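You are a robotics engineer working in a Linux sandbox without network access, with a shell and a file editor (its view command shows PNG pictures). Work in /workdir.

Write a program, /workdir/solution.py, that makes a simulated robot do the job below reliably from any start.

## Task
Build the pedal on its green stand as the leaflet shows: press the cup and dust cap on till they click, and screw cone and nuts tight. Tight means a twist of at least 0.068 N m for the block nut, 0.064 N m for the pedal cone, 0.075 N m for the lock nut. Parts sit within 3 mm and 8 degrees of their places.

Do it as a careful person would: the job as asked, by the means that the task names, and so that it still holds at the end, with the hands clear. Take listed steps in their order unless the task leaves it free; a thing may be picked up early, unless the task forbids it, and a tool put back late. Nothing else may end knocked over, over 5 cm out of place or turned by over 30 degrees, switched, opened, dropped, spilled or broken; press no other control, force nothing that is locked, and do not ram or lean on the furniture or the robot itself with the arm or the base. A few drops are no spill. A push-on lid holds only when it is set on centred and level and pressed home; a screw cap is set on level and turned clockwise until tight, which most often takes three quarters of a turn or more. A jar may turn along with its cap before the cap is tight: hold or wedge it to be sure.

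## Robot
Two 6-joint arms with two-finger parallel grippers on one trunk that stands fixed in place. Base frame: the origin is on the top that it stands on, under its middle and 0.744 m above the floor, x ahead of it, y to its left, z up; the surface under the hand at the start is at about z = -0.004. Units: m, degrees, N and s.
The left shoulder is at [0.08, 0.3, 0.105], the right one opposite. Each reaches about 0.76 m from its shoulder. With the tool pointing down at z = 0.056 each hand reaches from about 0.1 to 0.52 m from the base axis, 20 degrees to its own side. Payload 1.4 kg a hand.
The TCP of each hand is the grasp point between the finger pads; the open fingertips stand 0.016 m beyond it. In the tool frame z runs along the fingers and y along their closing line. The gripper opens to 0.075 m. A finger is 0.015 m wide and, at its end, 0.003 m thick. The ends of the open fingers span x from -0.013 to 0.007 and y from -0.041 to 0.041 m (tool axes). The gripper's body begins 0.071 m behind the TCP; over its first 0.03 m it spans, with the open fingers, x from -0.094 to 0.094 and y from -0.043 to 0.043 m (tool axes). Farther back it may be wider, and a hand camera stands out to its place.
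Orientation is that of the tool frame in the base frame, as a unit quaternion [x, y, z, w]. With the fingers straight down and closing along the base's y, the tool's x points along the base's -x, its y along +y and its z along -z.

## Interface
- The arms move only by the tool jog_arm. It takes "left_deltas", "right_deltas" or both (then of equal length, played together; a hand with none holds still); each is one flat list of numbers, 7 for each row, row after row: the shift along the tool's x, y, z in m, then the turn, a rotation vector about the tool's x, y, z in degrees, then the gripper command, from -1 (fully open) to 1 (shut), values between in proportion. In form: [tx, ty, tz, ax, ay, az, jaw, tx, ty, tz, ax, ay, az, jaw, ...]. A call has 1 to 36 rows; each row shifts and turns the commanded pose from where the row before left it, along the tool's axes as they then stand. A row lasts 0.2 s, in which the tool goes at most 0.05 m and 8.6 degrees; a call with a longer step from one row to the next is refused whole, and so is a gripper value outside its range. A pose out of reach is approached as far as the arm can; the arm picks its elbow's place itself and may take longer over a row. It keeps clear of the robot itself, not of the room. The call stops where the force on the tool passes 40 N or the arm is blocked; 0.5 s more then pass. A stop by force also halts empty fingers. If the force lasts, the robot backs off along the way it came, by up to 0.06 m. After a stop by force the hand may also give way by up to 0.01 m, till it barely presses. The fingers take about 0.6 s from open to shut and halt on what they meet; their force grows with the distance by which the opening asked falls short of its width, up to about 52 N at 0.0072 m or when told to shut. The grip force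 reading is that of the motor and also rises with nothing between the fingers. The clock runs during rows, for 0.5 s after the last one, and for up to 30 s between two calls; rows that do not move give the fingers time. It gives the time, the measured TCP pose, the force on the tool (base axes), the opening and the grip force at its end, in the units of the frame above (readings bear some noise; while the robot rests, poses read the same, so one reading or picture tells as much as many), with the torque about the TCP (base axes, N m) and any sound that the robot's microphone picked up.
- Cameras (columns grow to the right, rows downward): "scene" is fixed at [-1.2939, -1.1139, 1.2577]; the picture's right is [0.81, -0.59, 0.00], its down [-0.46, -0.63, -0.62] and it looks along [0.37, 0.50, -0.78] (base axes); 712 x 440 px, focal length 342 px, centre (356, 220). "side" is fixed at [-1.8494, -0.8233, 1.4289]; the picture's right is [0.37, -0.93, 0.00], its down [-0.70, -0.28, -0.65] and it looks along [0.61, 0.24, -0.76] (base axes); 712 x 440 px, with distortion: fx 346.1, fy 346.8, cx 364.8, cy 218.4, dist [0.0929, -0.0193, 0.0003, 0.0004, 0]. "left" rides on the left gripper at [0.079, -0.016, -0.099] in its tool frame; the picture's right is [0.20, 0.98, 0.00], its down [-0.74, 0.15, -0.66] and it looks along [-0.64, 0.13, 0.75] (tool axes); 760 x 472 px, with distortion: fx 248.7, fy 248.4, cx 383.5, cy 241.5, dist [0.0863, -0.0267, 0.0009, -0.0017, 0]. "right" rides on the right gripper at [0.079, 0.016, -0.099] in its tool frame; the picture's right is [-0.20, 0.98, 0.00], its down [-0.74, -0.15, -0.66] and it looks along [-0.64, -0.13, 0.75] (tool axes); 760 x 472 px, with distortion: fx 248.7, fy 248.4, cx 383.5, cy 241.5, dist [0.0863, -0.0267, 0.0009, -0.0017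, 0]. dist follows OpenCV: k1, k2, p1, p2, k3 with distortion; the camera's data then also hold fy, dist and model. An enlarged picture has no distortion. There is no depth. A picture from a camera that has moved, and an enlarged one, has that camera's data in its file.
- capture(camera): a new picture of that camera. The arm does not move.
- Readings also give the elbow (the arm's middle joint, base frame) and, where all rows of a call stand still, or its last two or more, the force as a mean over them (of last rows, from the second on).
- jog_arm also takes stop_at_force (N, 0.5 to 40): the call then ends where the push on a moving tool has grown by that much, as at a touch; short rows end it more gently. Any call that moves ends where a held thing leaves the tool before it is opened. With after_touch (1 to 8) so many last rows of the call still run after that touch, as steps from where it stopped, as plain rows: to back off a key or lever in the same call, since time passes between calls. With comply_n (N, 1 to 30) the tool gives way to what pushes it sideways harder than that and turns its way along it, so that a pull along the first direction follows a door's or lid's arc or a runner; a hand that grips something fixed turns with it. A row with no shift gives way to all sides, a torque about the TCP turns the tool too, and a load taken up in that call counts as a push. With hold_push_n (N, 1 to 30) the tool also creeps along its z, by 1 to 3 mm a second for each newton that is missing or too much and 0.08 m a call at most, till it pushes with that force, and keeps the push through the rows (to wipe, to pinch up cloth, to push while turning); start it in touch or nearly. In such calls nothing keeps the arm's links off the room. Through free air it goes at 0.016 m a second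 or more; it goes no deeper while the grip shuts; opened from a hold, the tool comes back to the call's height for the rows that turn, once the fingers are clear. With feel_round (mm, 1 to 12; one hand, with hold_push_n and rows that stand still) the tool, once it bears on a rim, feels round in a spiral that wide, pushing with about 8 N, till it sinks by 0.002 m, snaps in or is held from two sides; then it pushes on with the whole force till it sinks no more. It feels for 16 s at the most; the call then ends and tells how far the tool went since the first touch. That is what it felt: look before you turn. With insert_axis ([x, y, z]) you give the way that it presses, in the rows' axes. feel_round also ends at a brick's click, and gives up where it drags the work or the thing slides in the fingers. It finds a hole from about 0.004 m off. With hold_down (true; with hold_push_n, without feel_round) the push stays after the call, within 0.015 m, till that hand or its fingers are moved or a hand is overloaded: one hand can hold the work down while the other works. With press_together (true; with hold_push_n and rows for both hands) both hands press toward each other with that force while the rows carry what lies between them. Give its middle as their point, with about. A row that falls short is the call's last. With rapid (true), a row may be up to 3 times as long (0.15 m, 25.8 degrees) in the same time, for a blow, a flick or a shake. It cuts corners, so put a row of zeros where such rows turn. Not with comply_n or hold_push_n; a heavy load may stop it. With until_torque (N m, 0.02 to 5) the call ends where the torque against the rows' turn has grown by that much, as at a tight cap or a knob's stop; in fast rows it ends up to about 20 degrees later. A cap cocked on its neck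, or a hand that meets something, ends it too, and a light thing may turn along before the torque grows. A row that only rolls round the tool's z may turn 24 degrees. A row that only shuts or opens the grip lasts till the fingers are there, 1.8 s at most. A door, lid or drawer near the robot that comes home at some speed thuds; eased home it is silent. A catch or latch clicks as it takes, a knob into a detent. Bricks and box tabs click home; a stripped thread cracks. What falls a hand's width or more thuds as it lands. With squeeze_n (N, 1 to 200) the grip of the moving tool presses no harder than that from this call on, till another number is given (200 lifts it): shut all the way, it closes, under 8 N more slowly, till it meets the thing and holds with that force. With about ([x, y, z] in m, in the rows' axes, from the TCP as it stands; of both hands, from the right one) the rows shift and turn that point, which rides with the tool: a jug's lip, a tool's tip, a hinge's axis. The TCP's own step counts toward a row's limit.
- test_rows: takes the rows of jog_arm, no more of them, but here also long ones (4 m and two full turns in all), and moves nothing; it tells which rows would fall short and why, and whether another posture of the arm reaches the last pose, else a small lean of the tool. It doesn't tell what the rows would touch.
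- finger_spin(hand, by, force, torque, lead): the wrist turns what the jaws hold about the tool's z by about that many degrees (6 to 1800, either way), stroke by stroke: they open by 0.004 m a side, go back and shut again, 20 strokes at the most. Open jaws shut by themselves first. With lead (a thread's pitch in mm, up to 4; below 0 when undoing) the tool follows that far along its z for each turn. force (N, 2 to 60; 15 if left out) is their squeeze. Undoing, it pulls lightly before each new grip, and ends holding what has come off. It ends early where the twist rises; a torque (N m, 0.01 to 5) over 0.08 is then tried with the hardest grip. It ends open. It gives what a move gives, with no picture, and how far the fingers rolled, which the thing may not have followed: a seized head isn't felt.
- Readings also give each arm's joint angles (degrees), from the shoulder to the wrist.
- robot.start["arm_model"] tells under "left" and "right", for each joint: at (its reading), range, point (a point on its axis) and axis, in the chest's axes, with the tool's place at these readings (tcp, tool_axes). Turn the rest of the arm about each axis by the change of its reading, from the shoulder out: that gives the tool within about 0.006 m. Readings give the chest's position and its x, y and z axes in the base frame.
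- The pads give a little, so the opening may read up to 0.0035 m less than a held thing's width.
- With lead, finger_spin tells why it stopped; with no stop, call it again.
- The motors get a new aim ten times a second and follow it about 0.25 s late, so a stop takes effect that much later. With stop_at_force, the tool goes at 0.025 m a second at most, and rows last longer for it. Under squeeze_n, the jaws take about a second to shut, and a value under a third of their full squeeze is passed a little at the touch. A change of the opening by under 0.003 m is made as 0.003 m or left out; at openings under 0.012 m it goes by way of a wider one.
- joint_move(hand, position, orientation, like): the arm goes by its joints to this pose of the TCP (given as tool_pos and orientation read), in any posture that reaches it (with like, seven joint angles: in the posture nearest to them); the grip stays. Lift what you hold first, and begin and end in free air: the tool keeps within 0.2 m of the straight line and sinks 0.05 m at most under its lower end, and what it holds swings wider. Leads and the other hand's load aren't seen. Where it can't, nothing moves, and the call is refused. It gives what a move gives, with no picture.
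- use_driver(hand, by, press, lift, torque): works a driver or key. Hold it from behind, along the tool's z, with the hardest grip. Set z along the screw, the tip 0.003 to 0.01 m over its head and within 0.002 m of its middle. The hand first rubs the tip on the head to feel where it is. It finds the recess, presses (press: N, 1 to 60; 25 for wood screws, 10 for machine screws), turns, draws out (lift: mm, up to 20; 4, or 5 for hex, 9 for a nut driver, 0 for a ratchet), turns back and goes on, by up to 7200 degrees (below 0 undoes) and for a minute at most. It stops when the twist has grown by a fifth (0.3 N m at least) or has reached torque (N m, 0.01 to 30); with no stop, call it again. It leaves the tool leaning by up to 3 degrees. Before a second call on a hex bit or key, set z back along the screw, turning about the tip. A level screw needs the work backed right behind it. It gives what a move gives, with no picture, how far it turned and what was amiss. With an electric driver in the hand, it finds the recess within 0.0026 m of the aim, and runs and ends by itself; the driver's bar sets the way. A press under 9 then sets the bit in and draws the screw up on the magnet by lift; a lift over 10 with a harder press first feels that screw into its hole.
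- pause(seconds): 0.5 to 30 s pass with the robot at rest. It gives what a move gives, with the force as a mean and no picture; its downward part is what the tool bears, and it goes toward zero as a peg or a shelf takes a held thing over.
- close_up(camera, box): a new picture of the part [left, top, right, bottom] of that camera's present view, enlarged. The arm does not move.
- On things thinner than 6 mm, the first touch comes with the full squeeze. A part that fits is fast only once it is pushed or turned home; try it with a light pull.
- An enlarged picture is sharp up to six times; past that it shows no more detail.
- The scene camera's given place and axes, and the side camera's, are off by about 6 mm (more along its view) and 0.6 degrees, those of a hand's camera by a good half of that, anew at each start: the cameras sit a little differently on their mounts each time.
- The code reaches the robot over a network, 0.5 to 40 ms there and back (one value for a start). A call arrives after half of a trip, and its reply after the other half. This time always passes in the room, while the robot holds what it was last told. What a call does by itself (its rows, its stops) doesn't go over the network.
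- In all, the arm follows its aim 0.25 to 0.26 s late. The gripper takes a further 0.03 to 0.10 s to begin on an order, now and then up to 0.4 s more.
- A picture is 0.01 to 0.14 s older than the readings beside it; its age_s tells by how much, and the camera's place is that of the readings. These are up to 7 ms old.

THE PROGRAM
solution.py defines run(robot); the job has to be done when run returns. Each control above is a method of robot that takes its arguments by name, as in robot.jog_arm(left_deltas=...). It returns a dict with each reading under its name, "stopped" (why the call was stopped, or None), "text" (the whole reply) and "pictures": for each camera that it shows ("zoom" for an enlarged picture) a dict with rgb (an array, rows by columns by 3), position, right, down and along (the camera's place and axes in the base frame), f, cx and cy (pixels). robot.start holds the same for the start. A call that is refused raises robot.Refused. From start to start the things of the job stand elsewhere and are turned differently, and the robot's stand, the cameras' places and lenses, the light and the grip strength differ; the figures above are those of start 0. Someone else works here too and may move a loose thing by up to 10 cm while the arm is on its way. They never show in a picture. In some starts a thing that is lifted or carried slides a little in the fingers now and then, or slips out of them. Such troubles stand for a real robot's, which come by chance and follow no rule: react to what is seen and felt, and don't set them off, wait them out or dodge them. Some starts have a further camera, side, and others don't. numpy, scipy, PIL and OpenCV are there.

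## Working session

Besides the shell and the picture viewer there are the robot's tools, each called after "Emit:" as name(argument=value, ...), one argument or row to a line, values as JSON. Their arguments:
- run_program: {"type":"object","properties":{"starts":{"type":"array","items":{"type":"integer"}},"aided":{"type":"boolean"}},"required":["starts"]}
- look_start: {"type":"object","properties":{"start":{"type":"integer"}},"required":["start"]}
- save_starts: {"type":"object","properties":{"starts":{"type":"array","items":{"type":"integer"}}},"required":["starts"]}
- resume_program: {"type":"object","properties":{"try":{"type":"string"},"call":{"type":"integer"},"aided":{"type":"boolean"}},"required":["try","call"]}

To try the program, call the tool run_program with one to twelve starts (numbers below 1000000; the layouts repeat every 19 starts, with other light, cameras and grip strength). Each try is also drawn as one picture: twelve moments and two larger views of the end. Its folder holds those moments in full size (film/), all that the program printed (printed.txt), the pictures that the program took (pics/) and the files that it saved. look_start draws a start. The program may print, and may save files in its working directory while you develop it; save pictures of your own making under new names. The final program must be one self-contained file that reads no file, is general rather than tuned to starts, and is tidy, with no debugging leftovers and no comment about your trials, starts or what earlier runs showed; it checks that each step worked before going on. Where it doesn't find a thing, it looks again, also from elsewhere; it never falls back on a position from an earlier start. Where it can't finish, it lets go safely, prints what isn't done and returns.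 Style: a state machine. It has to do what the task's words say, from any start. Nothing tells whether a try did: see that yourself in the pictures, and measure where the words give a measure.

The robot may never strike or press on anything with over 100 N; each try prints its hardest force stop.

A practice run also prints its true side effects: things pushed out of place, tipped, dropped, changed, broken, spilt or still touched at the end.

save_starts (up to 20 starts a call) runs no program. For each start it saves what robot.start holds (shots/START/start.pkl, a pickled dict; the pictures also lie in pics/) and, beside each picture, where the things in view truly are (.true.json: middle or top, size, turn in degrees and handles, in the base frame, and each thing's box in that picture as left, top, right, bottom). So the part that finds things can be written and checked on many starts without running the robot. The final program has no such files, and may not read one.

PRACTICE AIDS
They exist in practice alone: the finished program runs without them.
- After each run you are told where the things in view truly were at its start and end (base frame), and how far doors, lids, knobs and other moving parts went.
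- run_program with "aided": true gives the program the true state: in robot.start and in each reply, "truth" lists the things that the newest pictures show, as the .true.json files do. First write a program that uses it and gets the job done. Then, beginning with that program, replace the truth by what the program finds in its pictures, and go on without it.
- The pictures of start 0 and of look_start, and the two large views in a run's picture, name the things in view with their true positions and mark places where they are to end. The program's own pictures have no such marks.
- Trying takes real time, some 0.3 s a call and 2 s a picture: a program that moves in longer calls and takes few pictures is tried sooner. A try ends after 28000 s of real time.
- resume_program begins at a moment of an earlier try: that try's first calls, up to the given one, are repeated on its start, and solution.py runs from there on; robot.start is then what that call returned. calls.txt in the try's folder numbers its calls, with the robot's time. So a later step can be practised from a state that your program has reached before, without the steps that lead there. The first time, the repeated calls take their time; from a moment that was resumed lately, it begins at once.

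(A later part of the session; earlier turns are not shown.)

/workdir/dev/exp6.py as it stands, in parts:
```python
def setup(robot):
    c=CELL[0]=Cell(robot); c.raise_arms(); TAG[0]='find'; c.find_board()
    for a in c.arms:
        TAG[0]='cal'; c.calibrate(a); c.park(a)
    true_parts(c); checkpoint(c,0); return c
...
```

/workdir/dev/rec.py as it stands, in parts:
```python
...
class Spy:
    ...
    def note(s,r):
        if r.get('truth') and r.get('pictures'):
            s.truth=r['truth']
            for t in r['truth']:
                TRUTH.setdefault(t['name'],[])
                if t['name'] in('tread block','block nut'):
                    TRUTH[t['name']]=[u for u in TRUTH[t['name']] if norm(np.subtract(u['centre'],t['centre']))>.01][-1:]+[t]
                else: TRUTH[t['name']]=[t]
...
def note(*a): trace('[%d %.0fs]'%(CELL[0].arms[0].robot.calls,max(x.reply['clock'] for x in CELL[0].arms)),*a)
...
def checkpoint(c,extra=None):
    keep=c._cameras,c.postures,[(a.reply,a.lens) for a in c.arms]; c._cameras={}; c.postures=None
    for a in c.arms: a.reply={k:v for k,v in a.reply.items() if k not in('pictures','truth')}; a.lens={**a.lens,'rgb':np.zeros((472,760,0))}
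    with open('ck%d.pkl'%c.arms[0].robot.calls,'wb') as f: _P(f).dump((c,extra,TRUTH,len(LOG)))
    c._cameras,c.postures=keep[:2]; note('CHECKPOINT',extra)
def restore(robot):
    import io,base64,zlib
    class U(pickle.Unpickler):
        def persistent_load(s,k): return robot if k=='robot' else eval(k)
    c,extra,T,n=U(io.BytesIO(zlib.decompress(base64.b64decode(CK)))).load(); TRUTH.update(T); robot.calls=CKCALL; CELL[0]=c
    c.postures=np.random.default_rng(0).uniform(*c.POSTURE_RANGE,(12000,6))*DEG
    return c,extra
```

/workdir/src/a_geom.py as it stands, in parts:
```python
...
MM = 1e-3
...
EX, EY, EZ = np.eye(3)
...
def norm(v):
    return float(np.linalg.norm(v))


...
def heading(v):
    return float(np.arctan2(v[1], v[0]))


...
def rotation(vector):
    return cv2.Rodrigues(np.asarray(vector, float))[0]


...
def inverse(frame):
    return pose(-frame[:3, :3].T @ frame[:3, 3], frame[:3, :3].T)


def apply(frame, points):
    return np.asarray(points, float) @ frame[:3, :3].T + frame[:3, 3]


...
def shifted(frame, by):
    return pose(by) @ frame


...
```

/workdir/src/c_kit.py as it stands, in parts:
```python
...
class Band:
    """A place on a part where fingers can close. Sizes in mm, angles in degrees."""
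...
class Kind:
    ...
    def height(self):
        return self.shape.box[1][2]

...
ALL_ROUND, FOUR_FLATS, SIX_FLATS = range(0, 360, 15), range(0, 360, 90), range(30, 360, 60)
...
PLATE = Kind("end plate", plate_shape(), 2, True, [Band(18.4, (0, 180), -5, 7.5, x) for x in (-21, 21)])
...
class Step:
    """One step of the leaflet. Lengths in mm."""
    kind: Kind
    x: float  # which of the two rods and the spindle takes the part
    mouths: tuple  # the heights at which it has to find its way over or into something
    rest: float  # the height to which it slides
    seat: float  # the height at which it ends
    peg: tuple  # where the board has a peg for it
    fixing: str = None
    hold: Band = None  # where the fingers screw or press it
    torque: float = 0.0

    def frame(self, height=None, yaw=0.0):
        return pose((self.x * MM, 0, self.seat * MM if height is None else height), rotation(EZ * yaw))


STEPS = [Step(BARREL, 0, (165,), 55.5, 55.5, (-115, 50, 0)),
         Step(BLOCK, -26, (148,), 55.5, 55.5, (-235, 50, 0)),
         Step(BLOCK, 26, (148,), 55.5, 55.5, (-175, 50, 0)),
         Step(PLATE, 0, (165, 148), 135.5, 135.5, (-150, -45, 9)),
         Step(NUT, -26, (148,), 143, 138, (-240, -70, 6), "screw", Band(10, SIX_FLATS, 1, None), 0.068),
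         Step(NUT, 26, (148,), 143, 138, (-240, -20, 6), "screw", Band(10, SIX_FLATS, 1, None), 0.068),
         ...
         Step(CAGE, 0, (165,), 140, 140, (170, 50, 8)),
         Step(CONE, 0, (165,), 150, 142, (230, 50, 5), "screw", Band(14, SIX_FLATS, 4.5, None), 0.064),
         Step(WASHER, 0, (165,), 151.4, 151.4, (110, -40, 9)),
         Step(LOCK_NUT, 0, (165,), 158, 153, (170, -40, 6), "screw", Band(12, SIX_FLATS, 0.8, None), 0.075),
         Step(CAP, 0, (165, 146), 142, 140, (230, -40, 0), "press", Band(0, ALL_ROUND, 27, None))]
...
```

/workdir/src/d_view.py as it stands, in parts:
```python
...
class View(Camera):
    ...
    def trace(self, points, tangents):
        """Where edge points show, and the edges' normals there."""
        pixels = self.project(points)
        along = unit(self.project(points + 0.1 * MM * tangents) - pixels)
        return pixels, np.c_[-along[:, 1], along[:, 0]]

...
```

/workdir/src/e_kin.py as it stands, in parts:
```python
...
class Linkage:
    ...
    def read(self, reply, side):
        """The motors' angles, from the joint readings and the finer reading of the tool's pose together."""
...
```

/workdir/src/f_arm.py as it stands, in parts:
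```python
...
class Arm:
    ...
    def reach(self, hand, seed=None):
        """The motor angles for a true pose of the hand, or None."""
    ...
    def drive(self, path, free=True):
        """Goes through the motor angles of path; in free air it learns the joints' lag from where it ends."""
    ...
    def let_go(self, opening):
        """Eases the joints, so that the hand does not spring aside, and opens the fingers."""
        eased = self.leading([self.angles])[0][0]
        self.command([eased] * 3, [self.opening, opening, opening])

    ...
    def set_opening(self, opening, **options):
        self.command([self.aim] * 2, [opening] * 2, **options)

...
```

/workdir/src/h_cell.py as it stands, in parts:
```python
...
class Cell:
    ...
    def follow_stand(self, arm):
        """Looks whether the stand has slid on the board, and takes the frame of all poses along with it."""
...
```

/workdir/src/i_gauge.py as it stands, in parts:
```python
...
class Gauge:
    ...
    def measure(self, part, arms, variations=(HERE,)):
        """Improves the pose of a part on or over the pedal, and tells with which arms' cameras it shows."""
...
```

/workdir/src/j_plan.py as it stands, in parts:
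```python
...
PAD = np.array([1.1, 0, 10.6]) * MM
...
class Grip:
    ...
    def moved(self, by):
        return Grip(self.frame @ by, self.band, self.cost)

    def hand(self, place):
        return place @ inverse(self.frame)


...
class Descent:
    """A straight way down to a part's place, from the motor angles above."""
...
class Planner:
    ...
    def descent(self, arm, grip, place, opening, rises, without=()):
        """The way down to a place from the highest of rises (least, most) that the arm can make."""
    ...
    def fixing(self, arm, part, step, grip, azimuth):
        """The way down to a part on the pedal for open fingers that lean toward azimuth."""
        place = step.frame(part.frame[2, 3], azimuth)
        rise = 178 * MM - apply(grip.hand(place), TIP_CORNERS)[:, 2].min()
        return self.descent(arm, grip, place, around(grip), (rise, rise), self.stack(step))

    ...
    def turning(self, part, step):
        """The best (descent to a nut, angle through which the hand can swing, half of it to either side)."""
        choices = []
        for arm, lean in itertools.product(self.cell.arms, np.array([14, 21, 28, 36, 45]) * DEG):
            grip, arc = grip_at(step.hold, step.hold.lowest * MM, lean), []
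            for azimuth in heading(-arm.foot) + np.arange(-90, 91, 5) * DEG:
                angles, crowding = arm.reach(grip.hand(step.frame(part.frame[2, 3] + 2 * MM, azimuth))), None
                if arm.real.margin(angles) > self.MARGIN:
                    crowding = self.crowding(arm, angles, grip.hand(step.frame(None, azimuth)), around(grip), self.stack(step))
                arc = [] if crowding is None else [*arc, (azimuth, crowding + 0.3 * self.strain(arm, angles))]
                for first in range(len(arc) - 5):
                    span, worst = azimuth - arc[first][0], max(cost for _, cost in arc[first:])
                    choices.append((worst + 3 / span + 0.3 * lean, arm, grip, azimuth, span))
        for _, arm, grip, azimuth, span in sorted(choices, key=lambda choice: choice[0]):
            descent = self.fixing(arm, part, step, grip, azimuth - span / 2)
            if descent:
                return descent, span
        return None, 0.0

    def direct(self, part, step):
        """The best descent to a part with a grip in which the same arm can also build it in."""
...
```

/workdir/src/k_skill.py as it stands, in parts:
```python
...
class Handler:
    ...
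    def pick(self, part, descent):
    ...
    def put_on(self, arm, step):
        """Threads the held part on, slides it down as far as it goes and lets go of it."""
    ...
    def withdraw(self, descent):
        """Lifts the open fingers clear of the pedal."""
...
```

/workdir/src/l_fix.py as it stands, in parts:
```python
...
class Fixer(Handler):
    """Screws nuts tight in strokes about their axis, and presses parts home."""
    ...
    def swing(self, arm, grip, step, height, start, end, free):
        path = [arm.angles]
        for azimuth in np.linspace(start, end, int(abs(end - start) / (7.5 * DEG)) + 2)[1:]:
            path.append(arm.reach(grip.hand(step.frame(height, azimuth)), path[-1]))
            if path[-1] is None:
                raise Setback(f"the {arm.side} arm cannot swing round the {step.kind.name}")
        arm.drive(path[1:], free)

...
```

```bash
cd /workdir && cat src/l_fix.py dev/rec.py dev/exp10.py dev/build.py dev/fake.py
```

```text
from k_skill import *


# ---------------------------------------------------------------- screwing and pressing

class Fixer(Handler):
    """Screws nuts tight in strokes about their axis, and presses parts home."""
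    AT_NUT = np.diag([0.5, 0.5, 1, 0.01, 0.01, 0.01])
    IDLE_TWIST = 0.11
    SPARE_TWIST = 0.04

    def come_down(self, descent, part):
        """Brings the open fingers down around a part on the pedal."""
        arm = descent.arm
        self.cell.park(self.cell.other(arm))
        arm.set_opening(descent.opening + 6 * MM)
        self.cell.travel(arm, descent.above)
        hand = descent.grip.hand(descent.place)
        for rise in (arm.hand[2, 3] - hand[2, 3] - 4 * MM, 8 * MM):
            self.gauge.measure(part, [arm])
            arm.glide(shifted(hand, rise * EZ), 6 * MM)
            arm.settle(shifted(hand, rise * EZ), apply(hand, PAD), self.AT_PART, 1.5 * MM)
        self.gauge.measure(part, [arm])
        self.gauge.teach(arm)
        arm.set_opening(descent.opening)

    def swing(self, arm, grip, step, height, start, end, free):
        path = [arm.angles]
        for azimuth in np.linspace(start, end, int(abs(end - start) / (7.5 * DEG)) + 2)[1:]:
            path.append(arm.reach(grip.hand(step.frame(height, azimuth)), path[-1]))
            if path[-1] is None:
                raise Setback(f"the {arm.side} arm cannot swing round the {step.kind.name}")
        arm.drive(path[1:], free)

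    def read_nut(self, arm, part, step):
        """The nut's height, and an azimuth from which the fingers meet two of its flats."""
        part.frame = step.frame(part.frame[2, 3], heading(part.frame[:3, 0]))
        part.doubt = spread(np.array([0.1, 0.1, 0.4]) * MM, np.array([0.3, 0.3, 6]) * DEG)
        if not self.gauge.measure(part, [arm], part.kind.spins(10 * DEG)):
            raise Setback(f"the {part.kind.name} does not show on its thread")
        return part.frame[2, 3], heading(part.frame[:3, 0]) + 30 * DEG

    def twist(self, arm):
        """The torque with which the arm turns clockwise, its own friction included."""
        return arm.reply[arm.side + "_ft_torque"][2]

    def stroke(self, descent, step, height, azimuths, squeeze, enough):
        """Grips the nut and turns it through the azimuths until the twist is enough. Gives each stop and its twist."""
        arm, hand = descent.arm, descent.grip.hand(step.frame(height, azimuths[0]))
        arm.settle(hand, apply(hand, PAD), self.AT_NUT, 0.9 * MM, 3)
        arm.set_opening(0, squeeze_n=squeeze)
        trace("  shut", round(azimuths[0] / DEG), arm.width, arm.reply[arm.side + "_grip_force"])  # DEV
        if not 0.8 < arm.width / descent.grip.width < 1.2:
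            raise Setback(f"the fingers missed the {step.kind.name}")
        twists = []
        for start, end in itertools.pairwise(azimuths):
            self.swing(arm, descent.grip, step, height - 0.5 * MM, start, end, False)
            readings = [self.twist(arm)]
            while np.mean(readings) > enough and len(readings) < 3:
                arm.rest()
                readings.append(self.twist(arm))
            trace("  turned", round(end / DEG), arm.width, arm.reply[arm.side + "_grip_force"], np.mean(readings), readings)  # DEV
            twists.append(np.mean(readings))
            if twists[-1] > enough:
                break
        arm.let_go(descent.opening)
        return azimuths[len(twists)], twists

    def screw(self, part, step):
        """Runs a nut down and tightens it until the twist has twice exceeded the idle one by more than is asked."""
        descent, span = self.planner.turning(part, step)
        if descent is None:
            raise Setback(f"no arm can turn the {part.kind.name}")
        arm, high, low = descent.arm, descent.yaw + span / 2, descent.yaw - span / 2
        trace("  turning", arm.side, "lean", np.arccos(-descent.grip.frame[2, 2]) / DEG, high / DEG, span / DEG)  # DEV
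        self.come_down(descent, part)
        for start, end in itertools.pairwise((descent.yaw, low, high)):
            self.swing(arm, descent.grip, step, part.frame[2, 3] + 2 * MM, start, end, True)
            self.gauge.measure(part, [arm])
            self.gauge.teach(arm)
        idle, proofs, finishing = [self.IDLE_TWIST] * 3, 0, 0.0
        for count in range(int(26 * 2 * np.pi / span)):
            height, flat = self.read_nut(arm, part, step)
            near, start = height < (step.seat + 0.7) * MM or proofs > 0, high
            square = high - 25 * DEG + wrap(flat - high + 25 * DEG, 60 * DEG)
            if near and low + 20 * DEG < square < high - 8 * DEG:
                start = square
                self.swing(arm, descent.grip, step, height + 1 * MM, high, start, True)
                self.gauge.measure(part, [arm])
            azimuths = np.linspace(start, low, round((start - low) / (20 * DEG)) + 1 if near or len(idle) < 10 else 2)
            enough = np.median(idle) + step.torque + self.SPARE_TWIST
            squeeze = np.interp(finishing / DEG, (500, 900), (24, 45)) if near else 12
            end, twists = self.stroke(descent, step, max(height - 2 * MM, step.seat * MM), azimuths, squeeze, enough)
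            part.frame = step.frame(height, flat - 30 * DEG - start + end)
            proofs, finishing = proofs + (twists[-1] > enough), finishing + near * (start - end)
            if proofs == 2:
                self.withdraw(descent)
                return twists[-1] - np.median(idle)
            if finishing > 1300 * DEG:
                break
            idle += [] if near else twists
            self.swing(arm, descent.grip, step, max(height - 1.3 * MM, (step.seat + 0.7) * MM), end, high, True)
        raise Setback(f"the {part.kind.name} does not get tight")

    def press(self, part, step):
        descent = self.planner.pressing(part, step)
        if descent is None:
            raise Setback(f"no arm can press the {part.kind.name}")
        arm = descent.arm
        trace("  pressing", arm.side, "lean", np.arccos(-descent.grip.frame[2, 2]) / DEG, descent.yaw / DEG)  # DEV
        self.come_down(descent, part)
        for rise in (2 * MM, 0):
            hand = descent.grip.hand(step.frame(part.frame[2, 3] + rise, descent.yaw))
            arm.settle(hand, apply(hand, PAD), self.AT_PART, 0.7 * MM)
            self.gauge.measure(part, [arm])
        arm.set_opening(0, squeeze_n=part.kind.squeeze)
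        angles, (hand, jacobian) = arm.angles, arm.real.jacobian(arm.angles)
        tip = apply(hand, TIP_CORNERS[1])
        give = -(lever(tip - hand[:3, 3]) @ jacobian)[2] / arm.STIFFNESS
        for force in range(4, 37, 4):
            stopped = arm.command([angles + give * (force - k) for k in (2, 0, 0)])
            moved = apply(arm.real.forward(arm.angles), TIP_CORNERS[1]) - tip
            wrench = np.r_[arm.reply[arm.side + "_wrist_force"], arm.reply[arm.side + "_ft_torque"]]  # DEV
            trace("  push", force, moved / MM, wrench, "tau", arm.told.jacobian(arm.angles)[1].T @ wrench, "lag", (arm.aim - arm.angles) / DEG, arm.width, stopped)  # DEV
            if stopped or norm(moved[:2]) > 6 * MM or moved[2] < -15 * MM:
                break
        arm.command(np.linspace(arm.aim, angles, 5)[1:])
        arm.let_go(descent.opening)
        self.withdraw(descent)
        part.doubt = spread(np.array([0.3, 0.3, 2.5]) * MM, 1 * DEG)
        self.gauge.measure(part, [arm])
import pickle,time,os
np.set_printoptions(precision=2,suppress=True,linewidth=170)
LOG=[]; CELL=[None]; TRUTH={}; TAG=['']
def _wrap():
    look=Arm.look
    def logged(self,points=None,*a,**k):
        v=look(self,points,*a,**k); n=len(LOG)
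        cv2.imwrite('v%04d.png'%n,v.rgb[:,:,::-1],[cv2.IMWRITE_PNG_COMPRESSION,1])
        e=dict(n=n,tag=TAG[0],side=self.side,frame=v.frame,hand=self.hand,width=self.width,angles=self.angles,clock=self.reply['clock'],pic=dict(f=v.focal[0],fy=v.focal[1],cx=v.centre[0]+.5,cy=v.centre[1]+.5,dist=v.dist),truth=self.robot.truth,call=self.robot.calls,arms=[(a.hand,a.width,a.mount,a.real.chain(a.angles)[1]) for a in CELL[0].arms],parts=[(p.kind.name,None if p.frame is None else p.place,bool(p.holder)) for p in CELL[0].parts])
        LOG.append(e); v.n=n
        with open('views.pkl','ab') as f: pickle.dump(e,f)
        return v
    Arm.look=logged
_wrap()
class Spy:
    def __init__(s,robot): s.r=robot; s.start=robot.start; s.Refused=robot.Refused; s.truth=robot.start.get('truth'); s.calls=0; s.note(s.start)
    def note(s,r):
        if r.get('truth') and r.get('pictures'):
            s.truth=r['truth']
            for t in r['truth']:
                TRUTH.setdefault(t['name'],[])
                if t['name'] in('tread block','block nut'):
                    TRUTH[t['name']]=[u for u in TRUTH[t['name']] if norm(np.subtract(u['centre'],t['centre']))>.01][-1:]+[t]
                else: TRUTH[t['name']]=[t]
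    def __getattr__(s,n):
        def call(**k):
            r=getattr(s.r,n)(**k); s.calls+=1; s.note(r)
            odd={k:v for k,v in r.items() if v and not k.startswith(('left','right','chest','text','clock','truth','pictures'))}
            lines=[l for l in r['text'].split('\n') if any(w in l.lower() for w in('sound','heard','click','crack','thud'))]
            if odd or lines: trace('  !!',s.calls,n,odd,lines)
            return r
        return call
def true_board():
    t=TRUTH['rubber-block footpedal board'][0]
    return pose([*t['centre'][:2],t['foot_top_z'][0]+.012],rotation(EZ*t['yaw']*DEG))

def note(*a): trace('[%d %.0fs]'%(CELL[0].arms[0].robot.calls,max(x.reply['clock'] for x in CELL[0].arms)),*a)
NAMES={'barrel':'chrome barrel','cup':'pedal cup','cone':'pedal cone','washer':'copper washer'}
KINDS=list(dict.fromkeys(s.kind for s in STEPS))
def true_parts(c):
    B=inverse(true_board())
    for k in KINDS:
        for t in TRUTH.get(NAMES.get(k.name,k.name),[]):
            R=B[:3,:3]@rotation(EZ*t['yaw']*DEG)@rotation(EX*t['tilt']*DEG)
            c.parts.append(Part(k,pose(apply(B,t['centre'])-R@k.shape.middle,R),spread(np.array([2,2,1])*MM,np.array([.3,.3,3])*DEG)))
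class _P(pickle.Pickler):
    def persistent_id(s,o):
        if isinstance(o,Spy): return 'robot'
        if isinstance(o,Step): return 'STEPS[%d]'%STEPS.index(o)
        if isinstance(o,Band): return repr(o)
        if isinstance(o,(Shape,Kind)):
            for k,v in globals().items():
                if v is o and k.isupper(): return k
        if isinstance(o,type) and globals().get(o.__name__) is o and o.__module__==Arm.__module__: return o.__name__
def checkpoint(c,extra=None):
    keep=c._cameras,c.postures,[(a.reply,a.lens) for a in c.arms]; c._cameras={}; c.postures=None
    for a in c.arms: a.reply={k:v for k,v in a.reply.items() if k not in('pictures','truth')}; a.lens={**a.lens,'rgb':np.zeros((472,760,0))}
    with open('ck%d.pkl'%c.arms[0].robot.calls,'wb') as f: _P(f).dump((c,extra,TRUTH,len(LOG)))
    c._cameras,c.postures=keep[:2]; note('CHECKPOINT',extra)
def restore(robot):
    import io,base64,zlib
    class U(pickle.Unpickler):
        def persistent_load(s,k): return robot if k=='robot' else eval(k)
    c,extra,T,n=U(io.BytesIO(zlib.decompress(base64.b64decode(CK)))).load(); TRUTH.update(T); robot.calls=CKCALL; CELL[0]=c
    c.postures=np.random.default_rng(0).uniform(*c.POSTURE_RANGE,(12000,6))*DEG
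    return c,extra
def run(robot):
    robot=Spy(robot)
    c,first=restore(robot) if 'CK' in globals() else (setup(robot),0)
    h=Fixer(c)
    for a in c.arms: a.told_eye=apply(inverse(a.told.tool),a.lens['position'])
    if 'PATCH' in globals():
        p=[p for p in c.parts if p.kind is NUT and p.frame[2,3]>.1][0]; p.step=STEPS[4]; h.withdraw(Descent(c.arms[0],*[None]*5)); first=5
    for i,s in list(enumerate(STEPS))[int(first):]:
        TAG[0]=s.kind.name; note('==',s.kind.name)
        if i>=first:
            p=[p for p in c.parts if p.kind is s.kind and not p.step][0]; d=h.planner.direct(p,s); a=d.arm
            h.pick(p,d); note('carry'); h.put_on(a,s); checkpoint(c,i+.5)
        p=[p for p in c.parts if p.step is s][0]
        if s.fixing: note('fixed',getattr(h,s.fixing)(p,s)); c.follow_stand(min(c.arms,key=lambda a:norm(a.hand[:2,3])))
        p.frame=s.frame(p.frame[2,3] if i>6 else None,heading(p.frame[:3,0]) if p.kind is not PLATE else 0); checkpoint(c,i+1)
import glob,re,sys
out=''
for f in sorted(glob.glob('/workdir/src/[0-9a-z]*.py')):
    s=re.sub(r'^from [a-z]_\w+ import \*\n','',open(f).read(),flags=re.M).strip('\n')
    out+=s+('\n' if f.endswith('0_head.py') else '\n\n\n')
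args=[]
for n in sys.argv[1:]:
    if n.endswith('.pkl'):
        import base64,zlib; args+=['CK=%r'%base64.b64encode(zlib.compress(open(n,'rb').read())),'CKCALL='+re.findall(r'ck(\d+)',n)[0]]
    else: args.append(n)
if not args: out=re.sub(r'^.*# DEV\n','',out,flags=re.M)
for n in args: out+=(open(f'/workdir/dev/{n}.py').read() if '=' not in n else n+'\n')+'\n'
open('/workdir/solution.py','w').write(out.rstrip('\n')+'\n')
compile(out,'solution.py','exec')
"""kinematic stand-in for smoke tests of planners"""
from common import *
import json,glob
class R:
    Refused=ValueError
    def __init__(s,n): s.start=pickle.load(open(f'/workdir/shots/{n}/start.pkl','rb'))
def truth(n):
    out=[]
    for f in glob.glob(f'/workdir/shots/{n}/pics/*.true.json'):
        for t in json.load(open(f))['things']:
            if not any(u['name']==t['name'] and u['centre']==t['centre'] for u in out): out.append(t)
    return out
def cell(n,cls=None):
    c=(cls or Cell)(R(n)); th={t['name']:t for t in truth(n)}; c.base=inverse(truthpose(th['pedal stand']))
    c.fixtures[3:]=[(LEAFLET,c.base@truthpose(th['leaflet'])),(WALL,HERE),(POLE,c.base)]
    for a in c.arms:
        a.real=a.drawn=a.told.bent(np.zeros((7,6)),c.base); a.angles=a.HIGH+np.array([15,0,0,0,0,0])*DEG
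        def drive(path,free=True,a=a): a.angles=path[-1]; a.rows=len(path)
        a.drive=drive
    return c
NAMES={'barrel':'chrome barrel','cup':'pedal cup','cone':'pedal cone','washer':'copper washer'}
KINDS=list(dict.fromkeys(s.kind for s in STEPS))
def parts(c,n):
    th=truth(n)
    for k in KINDS:
        T=[t for t in th if t['name']==NAMES.get(k.name,k.name)]; st=[s for s in STEPS if s.kind is k]
        if k not in(BLOCK,CUP,CAP): T=[]
        for t in T:
            R=c.base[:3,:3]@rotation(EZ*t['yaw']*DEG)@rotation(EX*t['tilt']*DEG)
            F=pose(apply(c.base,t['centre'])-R@k.shape.middle,R); c.parts.append(Part(k,F,spread(.002,.01)))
        for s in st[len(T):]: c.parts.append(Part(k,pose(np.array(s.peg)*MM),spread(.002,.01)))
```

```bash
cd /workdir && grep -nE 'push|!!|stand moved|CHECKPOINT|==|fixed|pressing|turning' runs/017_start18/log.txt | sed -E 's/ +/ /g' | cut -c1-260
```

```text
1:[1018 1243s] == block nut
2: turning left lean 21.0 107.59619940616192 115.0
183:[1256 1632s] fixed 0.13666666666666666
185: stand moved [ 1.92 -1.35 0. 0. 0. -0.4 ]
186:[1258 1635s] CHECKPOINT 6
187:[1258 1635s] == cup
359:[1471 1825s] CHECKPOINT 6.5
360: pressing right lean 19.999999999999993 150.0
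376: push 4 [-0.47 -0.34 -3.22] [-4.4 -4.2 -2.8 0.02 -0.05 -0.02] tau [ 0.1 0.68 1.83 1.54 -0. 0.04] lag [-0.08 0.68 0.72 0.78 0.1 0.04] 0.0208 None
377: push 8 [-0.08 -0.56 -3.94] [-2. -2.3 3.5 0.02 -0.02 -0.02] tau [-0.08 -1.63 -0.52 0.54 0.01 0.02] lag [-0.07 1.74 1.43 1.49 0.18 0.05] 0.0208 None
378: push 12 [ 0.12 -0.51 -4.72] [-1.3 -1.1 7.3 0.03 -0.03 0. ] tau [ 0.08 -3.09 -1.87 0.02 -0.07 0.02] lag [-0.02 2.8 2.11 2.29 0.32 0.03] 0.0208 None
379: push 16 [-0.13 -0.86 -5.52] [-2.3 -1.9 9.7 -0.04 -0.02 0.01] tau [ 0.16 -4.08 -2.28 0.28 -0.07 0.01] lag [-0.05 3.79 2.9 3.03 0.45 0.04] 0.0208 None
380: push 20 [ 0.31 -1.43 -7.1 ] [-3.5 -3.9 13.1 -0.02 0.05 -0.01] tau [-0.08 -5.54 -2.81 0.72 -0.06 0.04] lag [-0.08 4.68 3.69 3.6 0.51 -0. ] 0.0208 None
381: !! 1506 jog_arm {'heard': 'snap'} ['heard: snap']
382: push 24 [ 0.39 -1.64 -8.29] [-0.8 0.6 19.5 -0.28 0.02 -0.04] tau [ 0.38 -7.64 -5.38 -0.6 -0.08 0.05] lag [-0.06 5.58 4.53 4.25 0.65 -0.05] 0.0208 None
383: push 28 [ 1.16 -3.1 -10.31] [-2.6 -2.7 20. -0.15 -0.02 -0.03] tau [-0.02 -8.14 -4.96 0.17 0.02 0.03] lag [-0.18 6.65 4.95 4.96 0.71 -0.02] 0.0208 None
384: push 32 [ 1.14 -3.18 -14.12] [-1.7 -1.5 23.5 -0.11 -0.04 -0.01] tau [ 0.08 -9.49 -6.22 -0.32 -0.05 0.02] lag [-0.17 7.26 5.64 5.72 0.85 -0.05] 0.0208 None
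385: push 36 [ 1.21 -3.05 -15.88] [-2.4 -2.1 25.5 -0.09 -0.06 0.01] tau [ 0.14 -10.37 -6.63 -0.18 -0.08 0.01] lag [-0.15 8.14 6.37 6.5 0.93 -0.04] 0.0208 None
389:[1513 1876s] fixed None
391: stand moved [-1.63 0.15 0. 0. 0. 0.31]
392:[1515 1880s] CHECKPOINT 7
393:[1515 1880s] == ball cage
481:[1645 2007s] CHECKPOINT 7.5
482:[1645 2007s] CHECKPOINT 8
483:[1645 2007s] == cone
551:[1732 2100s] CHECKPOINT 8.5
552: turning left lean 36.0 117.68743303068513 130.0
667: !! 1875 jog_arm {'stopped': 'stopped in row 20 (left hand): the held thing left the tool; the commanded pose is now the measured one', 'stopped in row 20 (left hand)': 'the held thing left the tool; the commanded pose is now the measured one'} []
```

```bash
cd /workdir && dev/sc 017_start18 | cut -c1-150; cat dev/exp10.py | head -5; ls runs/017_start18 | grep -v '^v0' 
```

```text
[1018 1243s] == block nut
  turning left lean 21.0 107.59619940616192 115.0
z143.4 y85 | 108 w9.6 g15 : 9.6/15/8 9.6/15/5 9.6/15/11 9.6/15/12 9.6/15/8 9.6/14/7
z143.1 y23 | 108 w9.2 g23 : 9.2/24/11 9.2/23/14 9.2/23/10 9.2/23/11 9.2/23/7 9.2/23/6
z142.5 y-37 | 108 w9.6 g15 : 9.6/15/7
z142.2 y-156 | 108 w9.2 g23 : 9.2/23/9
z141.9 y142 | 108 w9.6 g16 : 9.6/16/3
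z141.6 y82 | 108 w9.6 g13 : 9.6/14/8
z141.0 y-36 | 108 w9.6 g13 : 9.6/13/8
z140.8 y-96 | 108 w9.6 g10 : 9.6/11/8
z140.4 y-156 | 108 w9.6 g12 : 9.6/13/9
z140.2 y83 | 108 w9.6 g14 : 9.6/14/8
z139.8 y23 | 108 w9.6 g14 : 9.6/14/9
z139.6 y-36 | 108 w9.6 g14 : 9.6/14/9
z139.3 y-155 | 108 w9.6 g14 : 9.6/13/7
z139.0 y143 | 108 w9.6 g11 : 9.6/11/9
z138.8 y83 | 108 w9.6 g13 : 9.6/13/14
z138.3 y23 | 54 w9.2 g32 : 9.2/31/10 9.2/32/11 9.2/32/10
z138.4 y-36 | 53 w9.2 g27 : 9.2/27/8 9.2/27/8 9.2/28/8
z138.0 y-97 | 108 w9.2 g25 : 9.2/25/9 9.2/25/6 9.2/24/6 9.2/25/9 9.2/25/10 9.2/25/12
z137.8 y143 | 53 w9.2 g26 : 9.2/26/16 9.2/26/8 9.2/26/10
z137.9 y83 | 54 w9.2 g29 : 9.2/29/10 9.2/29/11 9.2/29/19
z137.9 y23 | 54 w9.2 g29 : 9.2/30/18 9.2/30/19 9.6/31/19
z138.2 y-30 | 59 w9.2 g25 : 9.6/26/18 10.0/29/22
z138.4 y-62 | 87 w9.2 g28 : 9.2/29/22
[1258 1635s] == cup
  pressing right lean 19.999999999999993 150.0
  !! 1506 jog_arm {'heard': 'snap'} ['heard: snap']
[1515 1880s] == ball cage
[1645 2007s] == cone
  turning left lean 36.0 117.68743303068513 130.0
z150.6 y0 | 118 w15.2 g14 : 15.2/14/9 15.2/13/14 15.2/14/12 15.2/14/16 15.2/14/12 15.2/14/8
z150.4 y-125 | 118 w15.6 g11 : 15.6/12/5 15.6/11/12 15.6/11/13 15.6/11/13 15.6/11/9 15.6/10/14
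z150.0 y105 | 118 w15.2 g13 : 15.2/12/10
z149.6 y-27 | 118 w15.2 g12 : 15.2/12/8
z149.2 y-155 | 118 w16.0 g13 : 16.0/12/9
z148.9 y71 | 118 w16.0 g12 : 15.2/10/13
z148.6 y-49 | 118 w15.2 g9 : 13.6/10/11
z148.2 y-160 | 118 w15.6 g12 : 15.6/12/9
z147.9 y67 | 118 w16.0 g8 : 15.2/13/8
z147.6 y-49 | 118 w16.0 g13 : 16.0/13/10
z147.2 y-178 | 118 w15.6 g14 : 15.6/14/6
z146.9 y56 | 118 w15.6 g13 : 15.6/13/12
z146.5 y-70 | 118 w15.6 g14 : 15.6/13/12
z146.2 y162 | 118 w15.2 g13 : 14.8/13/9
z145.8 y32 | 118 w15.6 g11 : 13.6/12/8
z145.4 y-102 | 118 w15.2 g14 : 13.6/14/9
z145.1 y138 | 118 w14.4 g8 : 13.6/12/16
z144.8 y20 | 118 w14.4 g9 :
  !! 1875 jog_arm {'stopped': 'stopped in row 20 (left hand): the held thing left the tool; the commanded pose is now the measured one', 'stopped in r
def run(robot):
    robot=Spy(robot)
    c,first=restore(robot) if 'CK' in globals() else (setup(robot),0)
    h=Fixer(c)
    for a in c.arms: a.told_eye=apply(inverse(a.told.tool),a.lens['position'])
calls.txt
ck1258.pkl
ck1471.pkl
ck1515.pkl
ck1645.pkl
ck1732.pkl
film
film.png
log.txt
pics
printed.txt
solution.py
views.pkl
```

```bash
cd /workdir && sed -n '359,392p;640,668p' runs/017_start18/log.txt | grep -v push | sed -E 's/in hand.*//; s/ +/ /g' | cut -c1-200; tail -30 runs/017_start18/calls.txt | cut -c1-200; cat dev/ov.py
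```

```text
[1471 1825s] CHECKPOINT 6.5
 pressing right lean 19.999999999999993 150.0
 pedal 103 right 0.74/287 [-2.1 0.9 0.2]
 part 103 right 0.48/325 [ 0. -0. -0.]
 at [ -0.48 0.33 134.05] lean [ 0.73 -0.05] yaw -11.3 
 pedal 104 right 0.72/218 [0.9 1.4 0.1]
 part 104 right 0.48/325 [-0. -0. -0.]
 at [ -0.48 0.32 134.05] lean [ 0.73 -0.06] yaw -11.6 
 pedal 105 right 0.75/251 [ 0.5 -0.6 0.6]
 part 105 right 0.51/324 [ 0. -0. 0.]
 at [ -0.48 0.32 134.06] lean [ 0.71 -0.09] yaw -11.4 
 pedal 106 right 0.72/191 [-0.7 -0.2 -0.4]
 part 106 right 0.51/324 [-0. -0. 0.]
 at [ -0.48 0.33 134.06] lean [ 0.69 -0.12] yaw -11.1 
 pedal 107 right 0.73/191 [0.6 0.7 0. ]
 part 107 right 0.52/326 [0. 0. 0.]
 at [ -0.48 0.33 134.06] lean [ 0.68 -0.16] yaw -10.8 
 !! 1506 jog_arm {'heard': 'snap'} ['heard: snap']
 pedal 108 right 0.75/225 [ 1. -0.3 -1.3]
 part 108 right 0.51/274 [ 0.1 0. -2. ]
 at [ -0.43 0.35 132.1 ] lean [ 0.83 -0.09] yaw -10.8 
[1513 1876s] fixed None
 sight 109 right 0.56 [ 0.8 0.2 0.2 -0.2 -0.1 -0.3]
 stand moved [-1.63 0.15 0. 0. 0. 0.31]
[1515 1880s] CHECKPOINT 7
 at [ 0.01 -0. 146.52] lean [ 0.02 -0. ] yaw -70.3 
 shut 118 0.0156 14.0
 turned -12 0.0156 13.7 0.12 [0.12]
 pedal 193 left 0.52/494 [ 0. -0.2 0. ]
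 part 193 left 0.73/217 [-0. 0. -0.4]
 at [ 0.01 -0.01 146.15] lean [ 0.02 -0.04] yaw 162.0 
 shut 118 0.0152 13.7
 turned -12 0.0148 13.0 0.09 [0.09]
 pedal 194 left 0.50/490 [ 0.1 0.1 -0. ]
 part 194 left 0.75/211 [ 0. 0. -0.4]
 at [ 0.01 -0. 145.79] lean [ 0.03 -0.04] yaw 32.7 
 shut 118 0.0156 11.8
 turned -12 0.0136 12.7 0.08 [0.08]
 pedal 195 left 0.53/512 [0. 0. 0.2]
 part 195 left 0.74/211 [-0. 0. -0.4]
 at [ 0. -0.01 145.41] lean [ 0.01 -0.11] yaw -102.1 
 shut 118 0.0152 14.4
 turned -12 0.0136 14.1 0.09 [0.09]
 pedal 196 left 0.50/484 [ 0.2 -0.1 0. ]
 part 196 left 0.70/204 [-0. 0. -0.3]
 at [ 0.01 -0.01 145.09] lean [ 0.04 -0.05] yaw 138.8 
 shut 118 0.0144 8.1
 turned -12 0.0136 12.5 0.16 [0.16]
 pedal 197 left 0.51/490 [ 0.1 -0.1 -0. ]
 part 197 left 0.72/208 [ 0. 0. -0.4]
 at [ 0.01 -0. 144.75] lean [ 0.03 -0.04] yaw 20.0 
 shut 118 0.0144 9.6
 !! 1875 jog_arm {'stopped': 'stopped in row 20 (left hand): the held thing left the tool; the commanded pose is now the measured one', 'stopped in row 20 (left hand)': 'the held thing left the tool; 
1846 2326.3 s jog_arm
1847 2331.1 s jog_arm
1848 2331.1 s close_up
1849 2332.4 s jog_arm
1850 2333.7 s jog_arm
1851 2338.3 s jog_arm
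1852 2339.6 s jog_arm
1853 2344.4 s jog_arm
1854 2344.4 s close_up
1855 2346.2 s jog_arm
1856 2347.3 s jog_arm
1857 2348.2 s jog_arm
1858 2349.7 s jog_arm
1859 2354.3 s jog_arm
1860 2355.6 s jog_arm
1861 2360.4 s jog_arm
1862 2360.4 s close_up
1863 2362.0 s jog_arm
1864 2363.0 s jog_arm
1865 2363.9 s jog_arm
1866 2365.4 s jog_arm
1867 2370.0 s jog_arm
1868 2371.1 s jog_arm
1869 2375.9 s jog_arm
1870 2376.0 s close_up
1871 2377.4 s jog_arm
1872 2378.3 s jog_arm
1873 2379.3 s jog_arm
1874 2380.6 s jog_arm
1875 2385.8 s jog_arm
"""overlay: ov.py run n n n ... [-raw] [-c cols]"""
from common import *
KINDS={s.kind.name:s.kind for s in STEPS}
def overlay(e,raw=False,hands=True):
    v=view(e); im=v.rgb.copy()
    if raw: return im
    im=draw(v,[(STAND,HERE)],im,(0,255,255))
    for name,F,held in e['parts']:
        if F is not None: im=draw(v,[(KINDS[name].shape,F)],im,(255,0,0) if held else (255,0,255))
    if hands:
        v.blockers=[]
        for hand,w,mount,pts in e['arms']:
            im=draw(v,[(s,hand@pose(EY*k*w/2)) for k,s in FINGERS.items()],im,(255,255,0))
    return im
if __name__=='__main__':
    a=sys.argv[2:]; raw='-raw' in a; cols=2; sc=1
    for x in a:
        if x.startswith('-c'): cols=int(x[2:])
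        if x.startswith('-s'): sc=float(x[2:])
    V={e['n']:e for e in views(sys.argv[1])}
    ims=[]
    for n in [int(x) for x in a if x[0]!='-']:
        im=np.ascontiguousarray(overlay(V[n],raw)[::-1,::-1]); im=cv2.resize(im,(int(760*sc),int(472*sc)),interpolation=cv2.INTER_AREA); cv2.putText(im,'%d %s'%(n,V[n]['side'][0]),(4,16),0,.55,(255,60,60),2); ims.append(im)
    while len(ims)%cols: ims.append(0*ims[0])
    cv2.imwrite('/workdir/pics/m.png',np.vstack([np.hstack(ims[i:i+cols]) for i in range(0,len(ims),cols)])[:,:,::-1])
```

```bash
cd /workdir/dev && python3 ov.py 017_start18 178 186 196 197 -s0.9 -raw && cp ../pics/m.png ../pics/m1.png && python3 ov.py 017_start18 178 186 196 197 -s0.9
```

```text
(no output)
```

View /workdir/pics/m1.png

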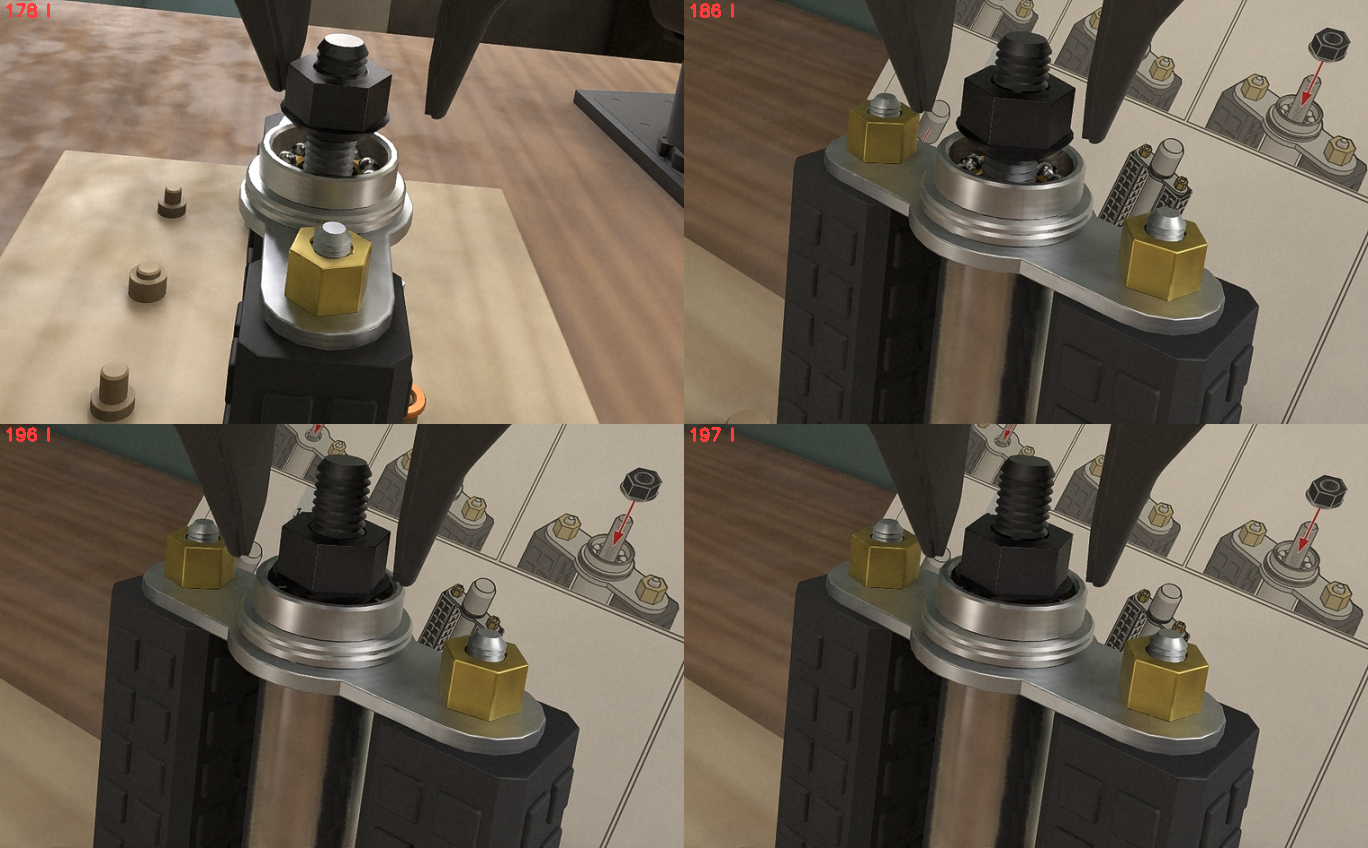

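```bash
cd /workdir && cp -r src bak/src_018
python3 - <<'EOF'
import re
def sub(f,a,b,n=1):
    s=open(f).read(); assert a in s,(f,a); open(f,'w').write(s.replace(a,b) if n==0 else s.replace(a,b,n))
f='src/c_kit.py'
sub(f,'''    torque: float = 0.0

''','''    floor: float = 0.0  # and how low their tips may come for that
    torque: float = 0.0

''')
sub(f,'''rotation(EZ * yaw))


STEPS''','''rotation(EZ * yaw))

    def held_at(self, height, yaw):
        """The frame for the fingers to go by when the part is at this height."""
        return self.frame(max(height, (self.floor - self.hold.lowest) * MM), yaw)


STEPS''')
sub(f,'Band(10, SIX_FLATS, 1, None), 0.068','Band(10, SIX_FLATS, -1, None), 139, 0.068',0)
sub(f,'(165,), 150, 142, (230, 50, 5), "screw", Band(14, SIX_FLATS, 4.5, None), 0.064','(165,), 150.6, 142, (230, 50, 5), "screw", Band(14, SIX_FLATS, 3, None), 146.3, 0.064')
sub(f,'Band(12, SIX_FLATS, 0.8, None), 0.075','Band(12, SIX_FLATS, -1, None), 153.8, 0.075')
f='src/j_plan.py'
sub(f,'place = step.frame(part.frame[2, 3], azimuth)','place = step.held_at(part.frame[2, 3], azimuth)')
sub(f,'arm.reach(grip.hand(step.frame(part.frame[2, 3] + 2 * MM, azimuth))), None','arm.reach(grip.hand(shifted(step.held_at(part.frame[2, 3], azimuth), 3 * MM * EZ))), None')
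sub(f,'grip.hand(step.frame(None, azimuth))','grip.hand(step.held_at(0, azimuth))')
f='src/l_fix.py'
sub(f,'''    def swing(self, arm, grip, step, height, start, end, free):
        path = [arm.angles]''','''    def swing(self, arm, grip, step, height, start, end, lift):
        path = [arm.angles]''')
sub(f,'grip.hand(step.frame(height, azimuth)), path[-1]','shifted(grip.hand(step.held_at(height, azimuth)), lift * EZ), path[-1]')
sub(f,'arm.drive(path[1:], free)','arm.drive(path[1:], free=lift > 0)')
sub(f,'descent.grip.hand(step.frame(height, azimuths[0]))','descent.grip.hand(step.held_at(height, azimuths[0]))')
sub(f,'''            self.swing(arm, descent.grip, step, height - 0.5 * MM, start, end, False)
''','''            self.swing(arm, descent.grip, step, height, start, end, -0.5 * MM)
            trace("  off", (apply(inverse(step.held_at(height, end)), apply(arm.hand, PAD)) - apply(inverse(descent.grip.frame), PAD)) / MM, arm.reply[arm.side + "_wrist_force"])  # DEV
''')
sub(f,'part.frame[2, 3] + 2 * MM, start, end, True)','part.frame[2, 3], start, end, 3 * MM)')
sub(f,'height + 1 * MM, high, start, True)','height, high, start, 1 * MM)')
sub(f,'max(height - 2 * MM, step.seat * MM), azimuths','height, azimuths')
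sub(f,'max(height - 1.3 * MM, (step.seat + 0.7) * MM), end, high, True)','height, end, high, 1 * MM)')
sub(f,'''        arm.set_opening(0, squeeze_n=part.kind.squeeze)
        angles''','''        arm.set_opening(0, squeeze_n=30)
        angles''')
sub(f,'range(4, 37, 4)','range(4, 53, 4)')
sub(f,'if stopped or norm(moved[:2]) > 6 * MM or moved[2] < -15 * MM:','if stopped or arm.reply.get("heard") or norm(moved[:2]) > 7 * MM or moved[2] < -(12 + 0.4 * force) * MM:')
EOF
cat > dev/exp10.py <<'EOF'
def run(robot):
    robot=Spy(robot)
    c,first=restore(robot) if 'CK' in globals() else (setup(robot),0)
    h=Fixer(c)
    for i,s in list(enumerate(STEPS))[int(first):]:
        TAG[0]=s.kind.name; note('==',s.kind.name)
        if i>=first:
            p=[p for p in c.parts if p.kind is s.kind and not p.step][0]; d=h.planner.direct(p,s); a=d.arm
            h.pick(p,d); note('carry'); h.put_on(a,s); checkpoint(c,i+.5)
        p=[p for p in c.parts if p.step is s][0]
        if s.fixing:
            for k in range(5):
                try: note('fixed',getattr(h,s.fixing)(p,s)); break
                except Setback as e:
                    note('SETBACK',e); a=min(c.arms,key=lambda a:norm(a.hand[:2,3])); trace('  pad',apply(a.hand,PAD)/MM,a.width); h.gauge.measure(p,[a])
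                    a.let_go(26*MM); h.withdraw(Descent(a,*[None]*5))
            c.follow_stand(min(c.arms,key=lambda a:norm(a.hand[:2,3])))
        p.frame=s.frame(p.frame[2,3] if i>6 else None,heading(p.frame[:3,0]) if p.kind is not PLATE else 0); checkpoint(c,i+1)
EOF
python3 dev/build.py rec exp10 runs/017_start18/ck1732.pkl
```

```text
(no output)
```

Emit:
resume_program(
  try="017_start18",
  call=1732,
  aided=true,
)

```text
start 18: the program ran to its end; ended at 4083 s after 1294 calls; force stops 0; side effects: none; picture: runs/018_start18/film.png
truly, at the start (base frame, m): chrome barrel middle [0.425, 0.106, 0.043], turned -98.0 degrees; tread block middle [0.272, 0.01, 0.043], turned 15.0 degrees; tread block middle [0.384, 0.322, 0.031], turned -137.0 degrees; end plate middle [0.336, 0.155, 0.013], turned -98.0 degrees; ball cage middle [0.383, -0.176, 0.013], turned -98.0 degrees; block nut middle [0.374, 0.24, 0.012], turned -98.0 degrees; block nut middle [0.325, 0.248, 0.012], turned -98.0 degrees; pedal cup middle [0.432, -0.06, 0.01], turned -96.0 degrees; pedal cone middle [0.375, -0.235, 0.013], turned -98.0 degrees; dust cap middle [0.331, -0.225, 0.016], turned 51.0 degrees; green work shorts middle [0.46, 0.507, 0.024], its own corners (two of the hem, then the upper outer ends) [[0.477, 0.55, -0.008], [0.347, 0.561, -0.008], [0.333, 0.457, -0.003], [0.476, 0.41, -0.007]], the middle of its top edge [0.382, 0.498, -0.008], 18% lying open; pedal stand middle [0.359, 0.0, 0.085], turned -98.0 degrees; rubber-block footpedal board middle [0.359, 0.0, 0.004], turned -98.0 degrees; leaflet middle [0.621, -0.013, 0.124], turned -108.0 degrees
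truly, at the end (base frame, m): chrome barrel middle [0.361, -0.002, 0.099], turned -100.0 degrees; tread block middle [0.365, 0.024, 0.099], turned -10.0 degrees; tread block middle [0.356, -0.027, 0.099], turned 82.0 degrees; end plate middle [0.36, -0.001, 0.14], turned -100.0 degrees; ball cage middle [0.361, -0.001, 0.146], turned -67.0 degrees; copper washer middle [0.337, 0.02, 0.024], turned -105.0 degrees; block nut middle [0.365, 0.024, 0.145], turned 99.0 degrees; block nut middle [0.356, -0.027, 0.145], turned -175.0 degrees; pedal cup middle [0.361, -0.001, 0.143], turned -127.0 degrees; pedal cone middle [0.361, -0.001, 0.153], turned -101.0 degrees; lock nut middle [0.361, -0.001, 0.163], turned -69.0 degrees; dust cap middle [0.36, -0.001, 0.159], turned 77.0 degrees; pedal stand middle [0.361, -0.001, 0.085], turned -100.0 degrees; rubber-block footpedal board middle [0.36, -0.001, 0.004], turned -98.0 degrees; leaflet middle [0.621, -0.013, 0.124], turned -108.0 degrees; green work shorts middle [0.46, 0.507, 0.024], its own corners (two of the hem, then the upper outer ends) [[0.477, 0.55, -0.008], [0.347, 0.561, -0.008], [0.333, 0.457, -0.003], [0.476, 0.41, -0.007]], the middle of its top edge [0.382, 0.498, -0.008], 18% lying open
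```

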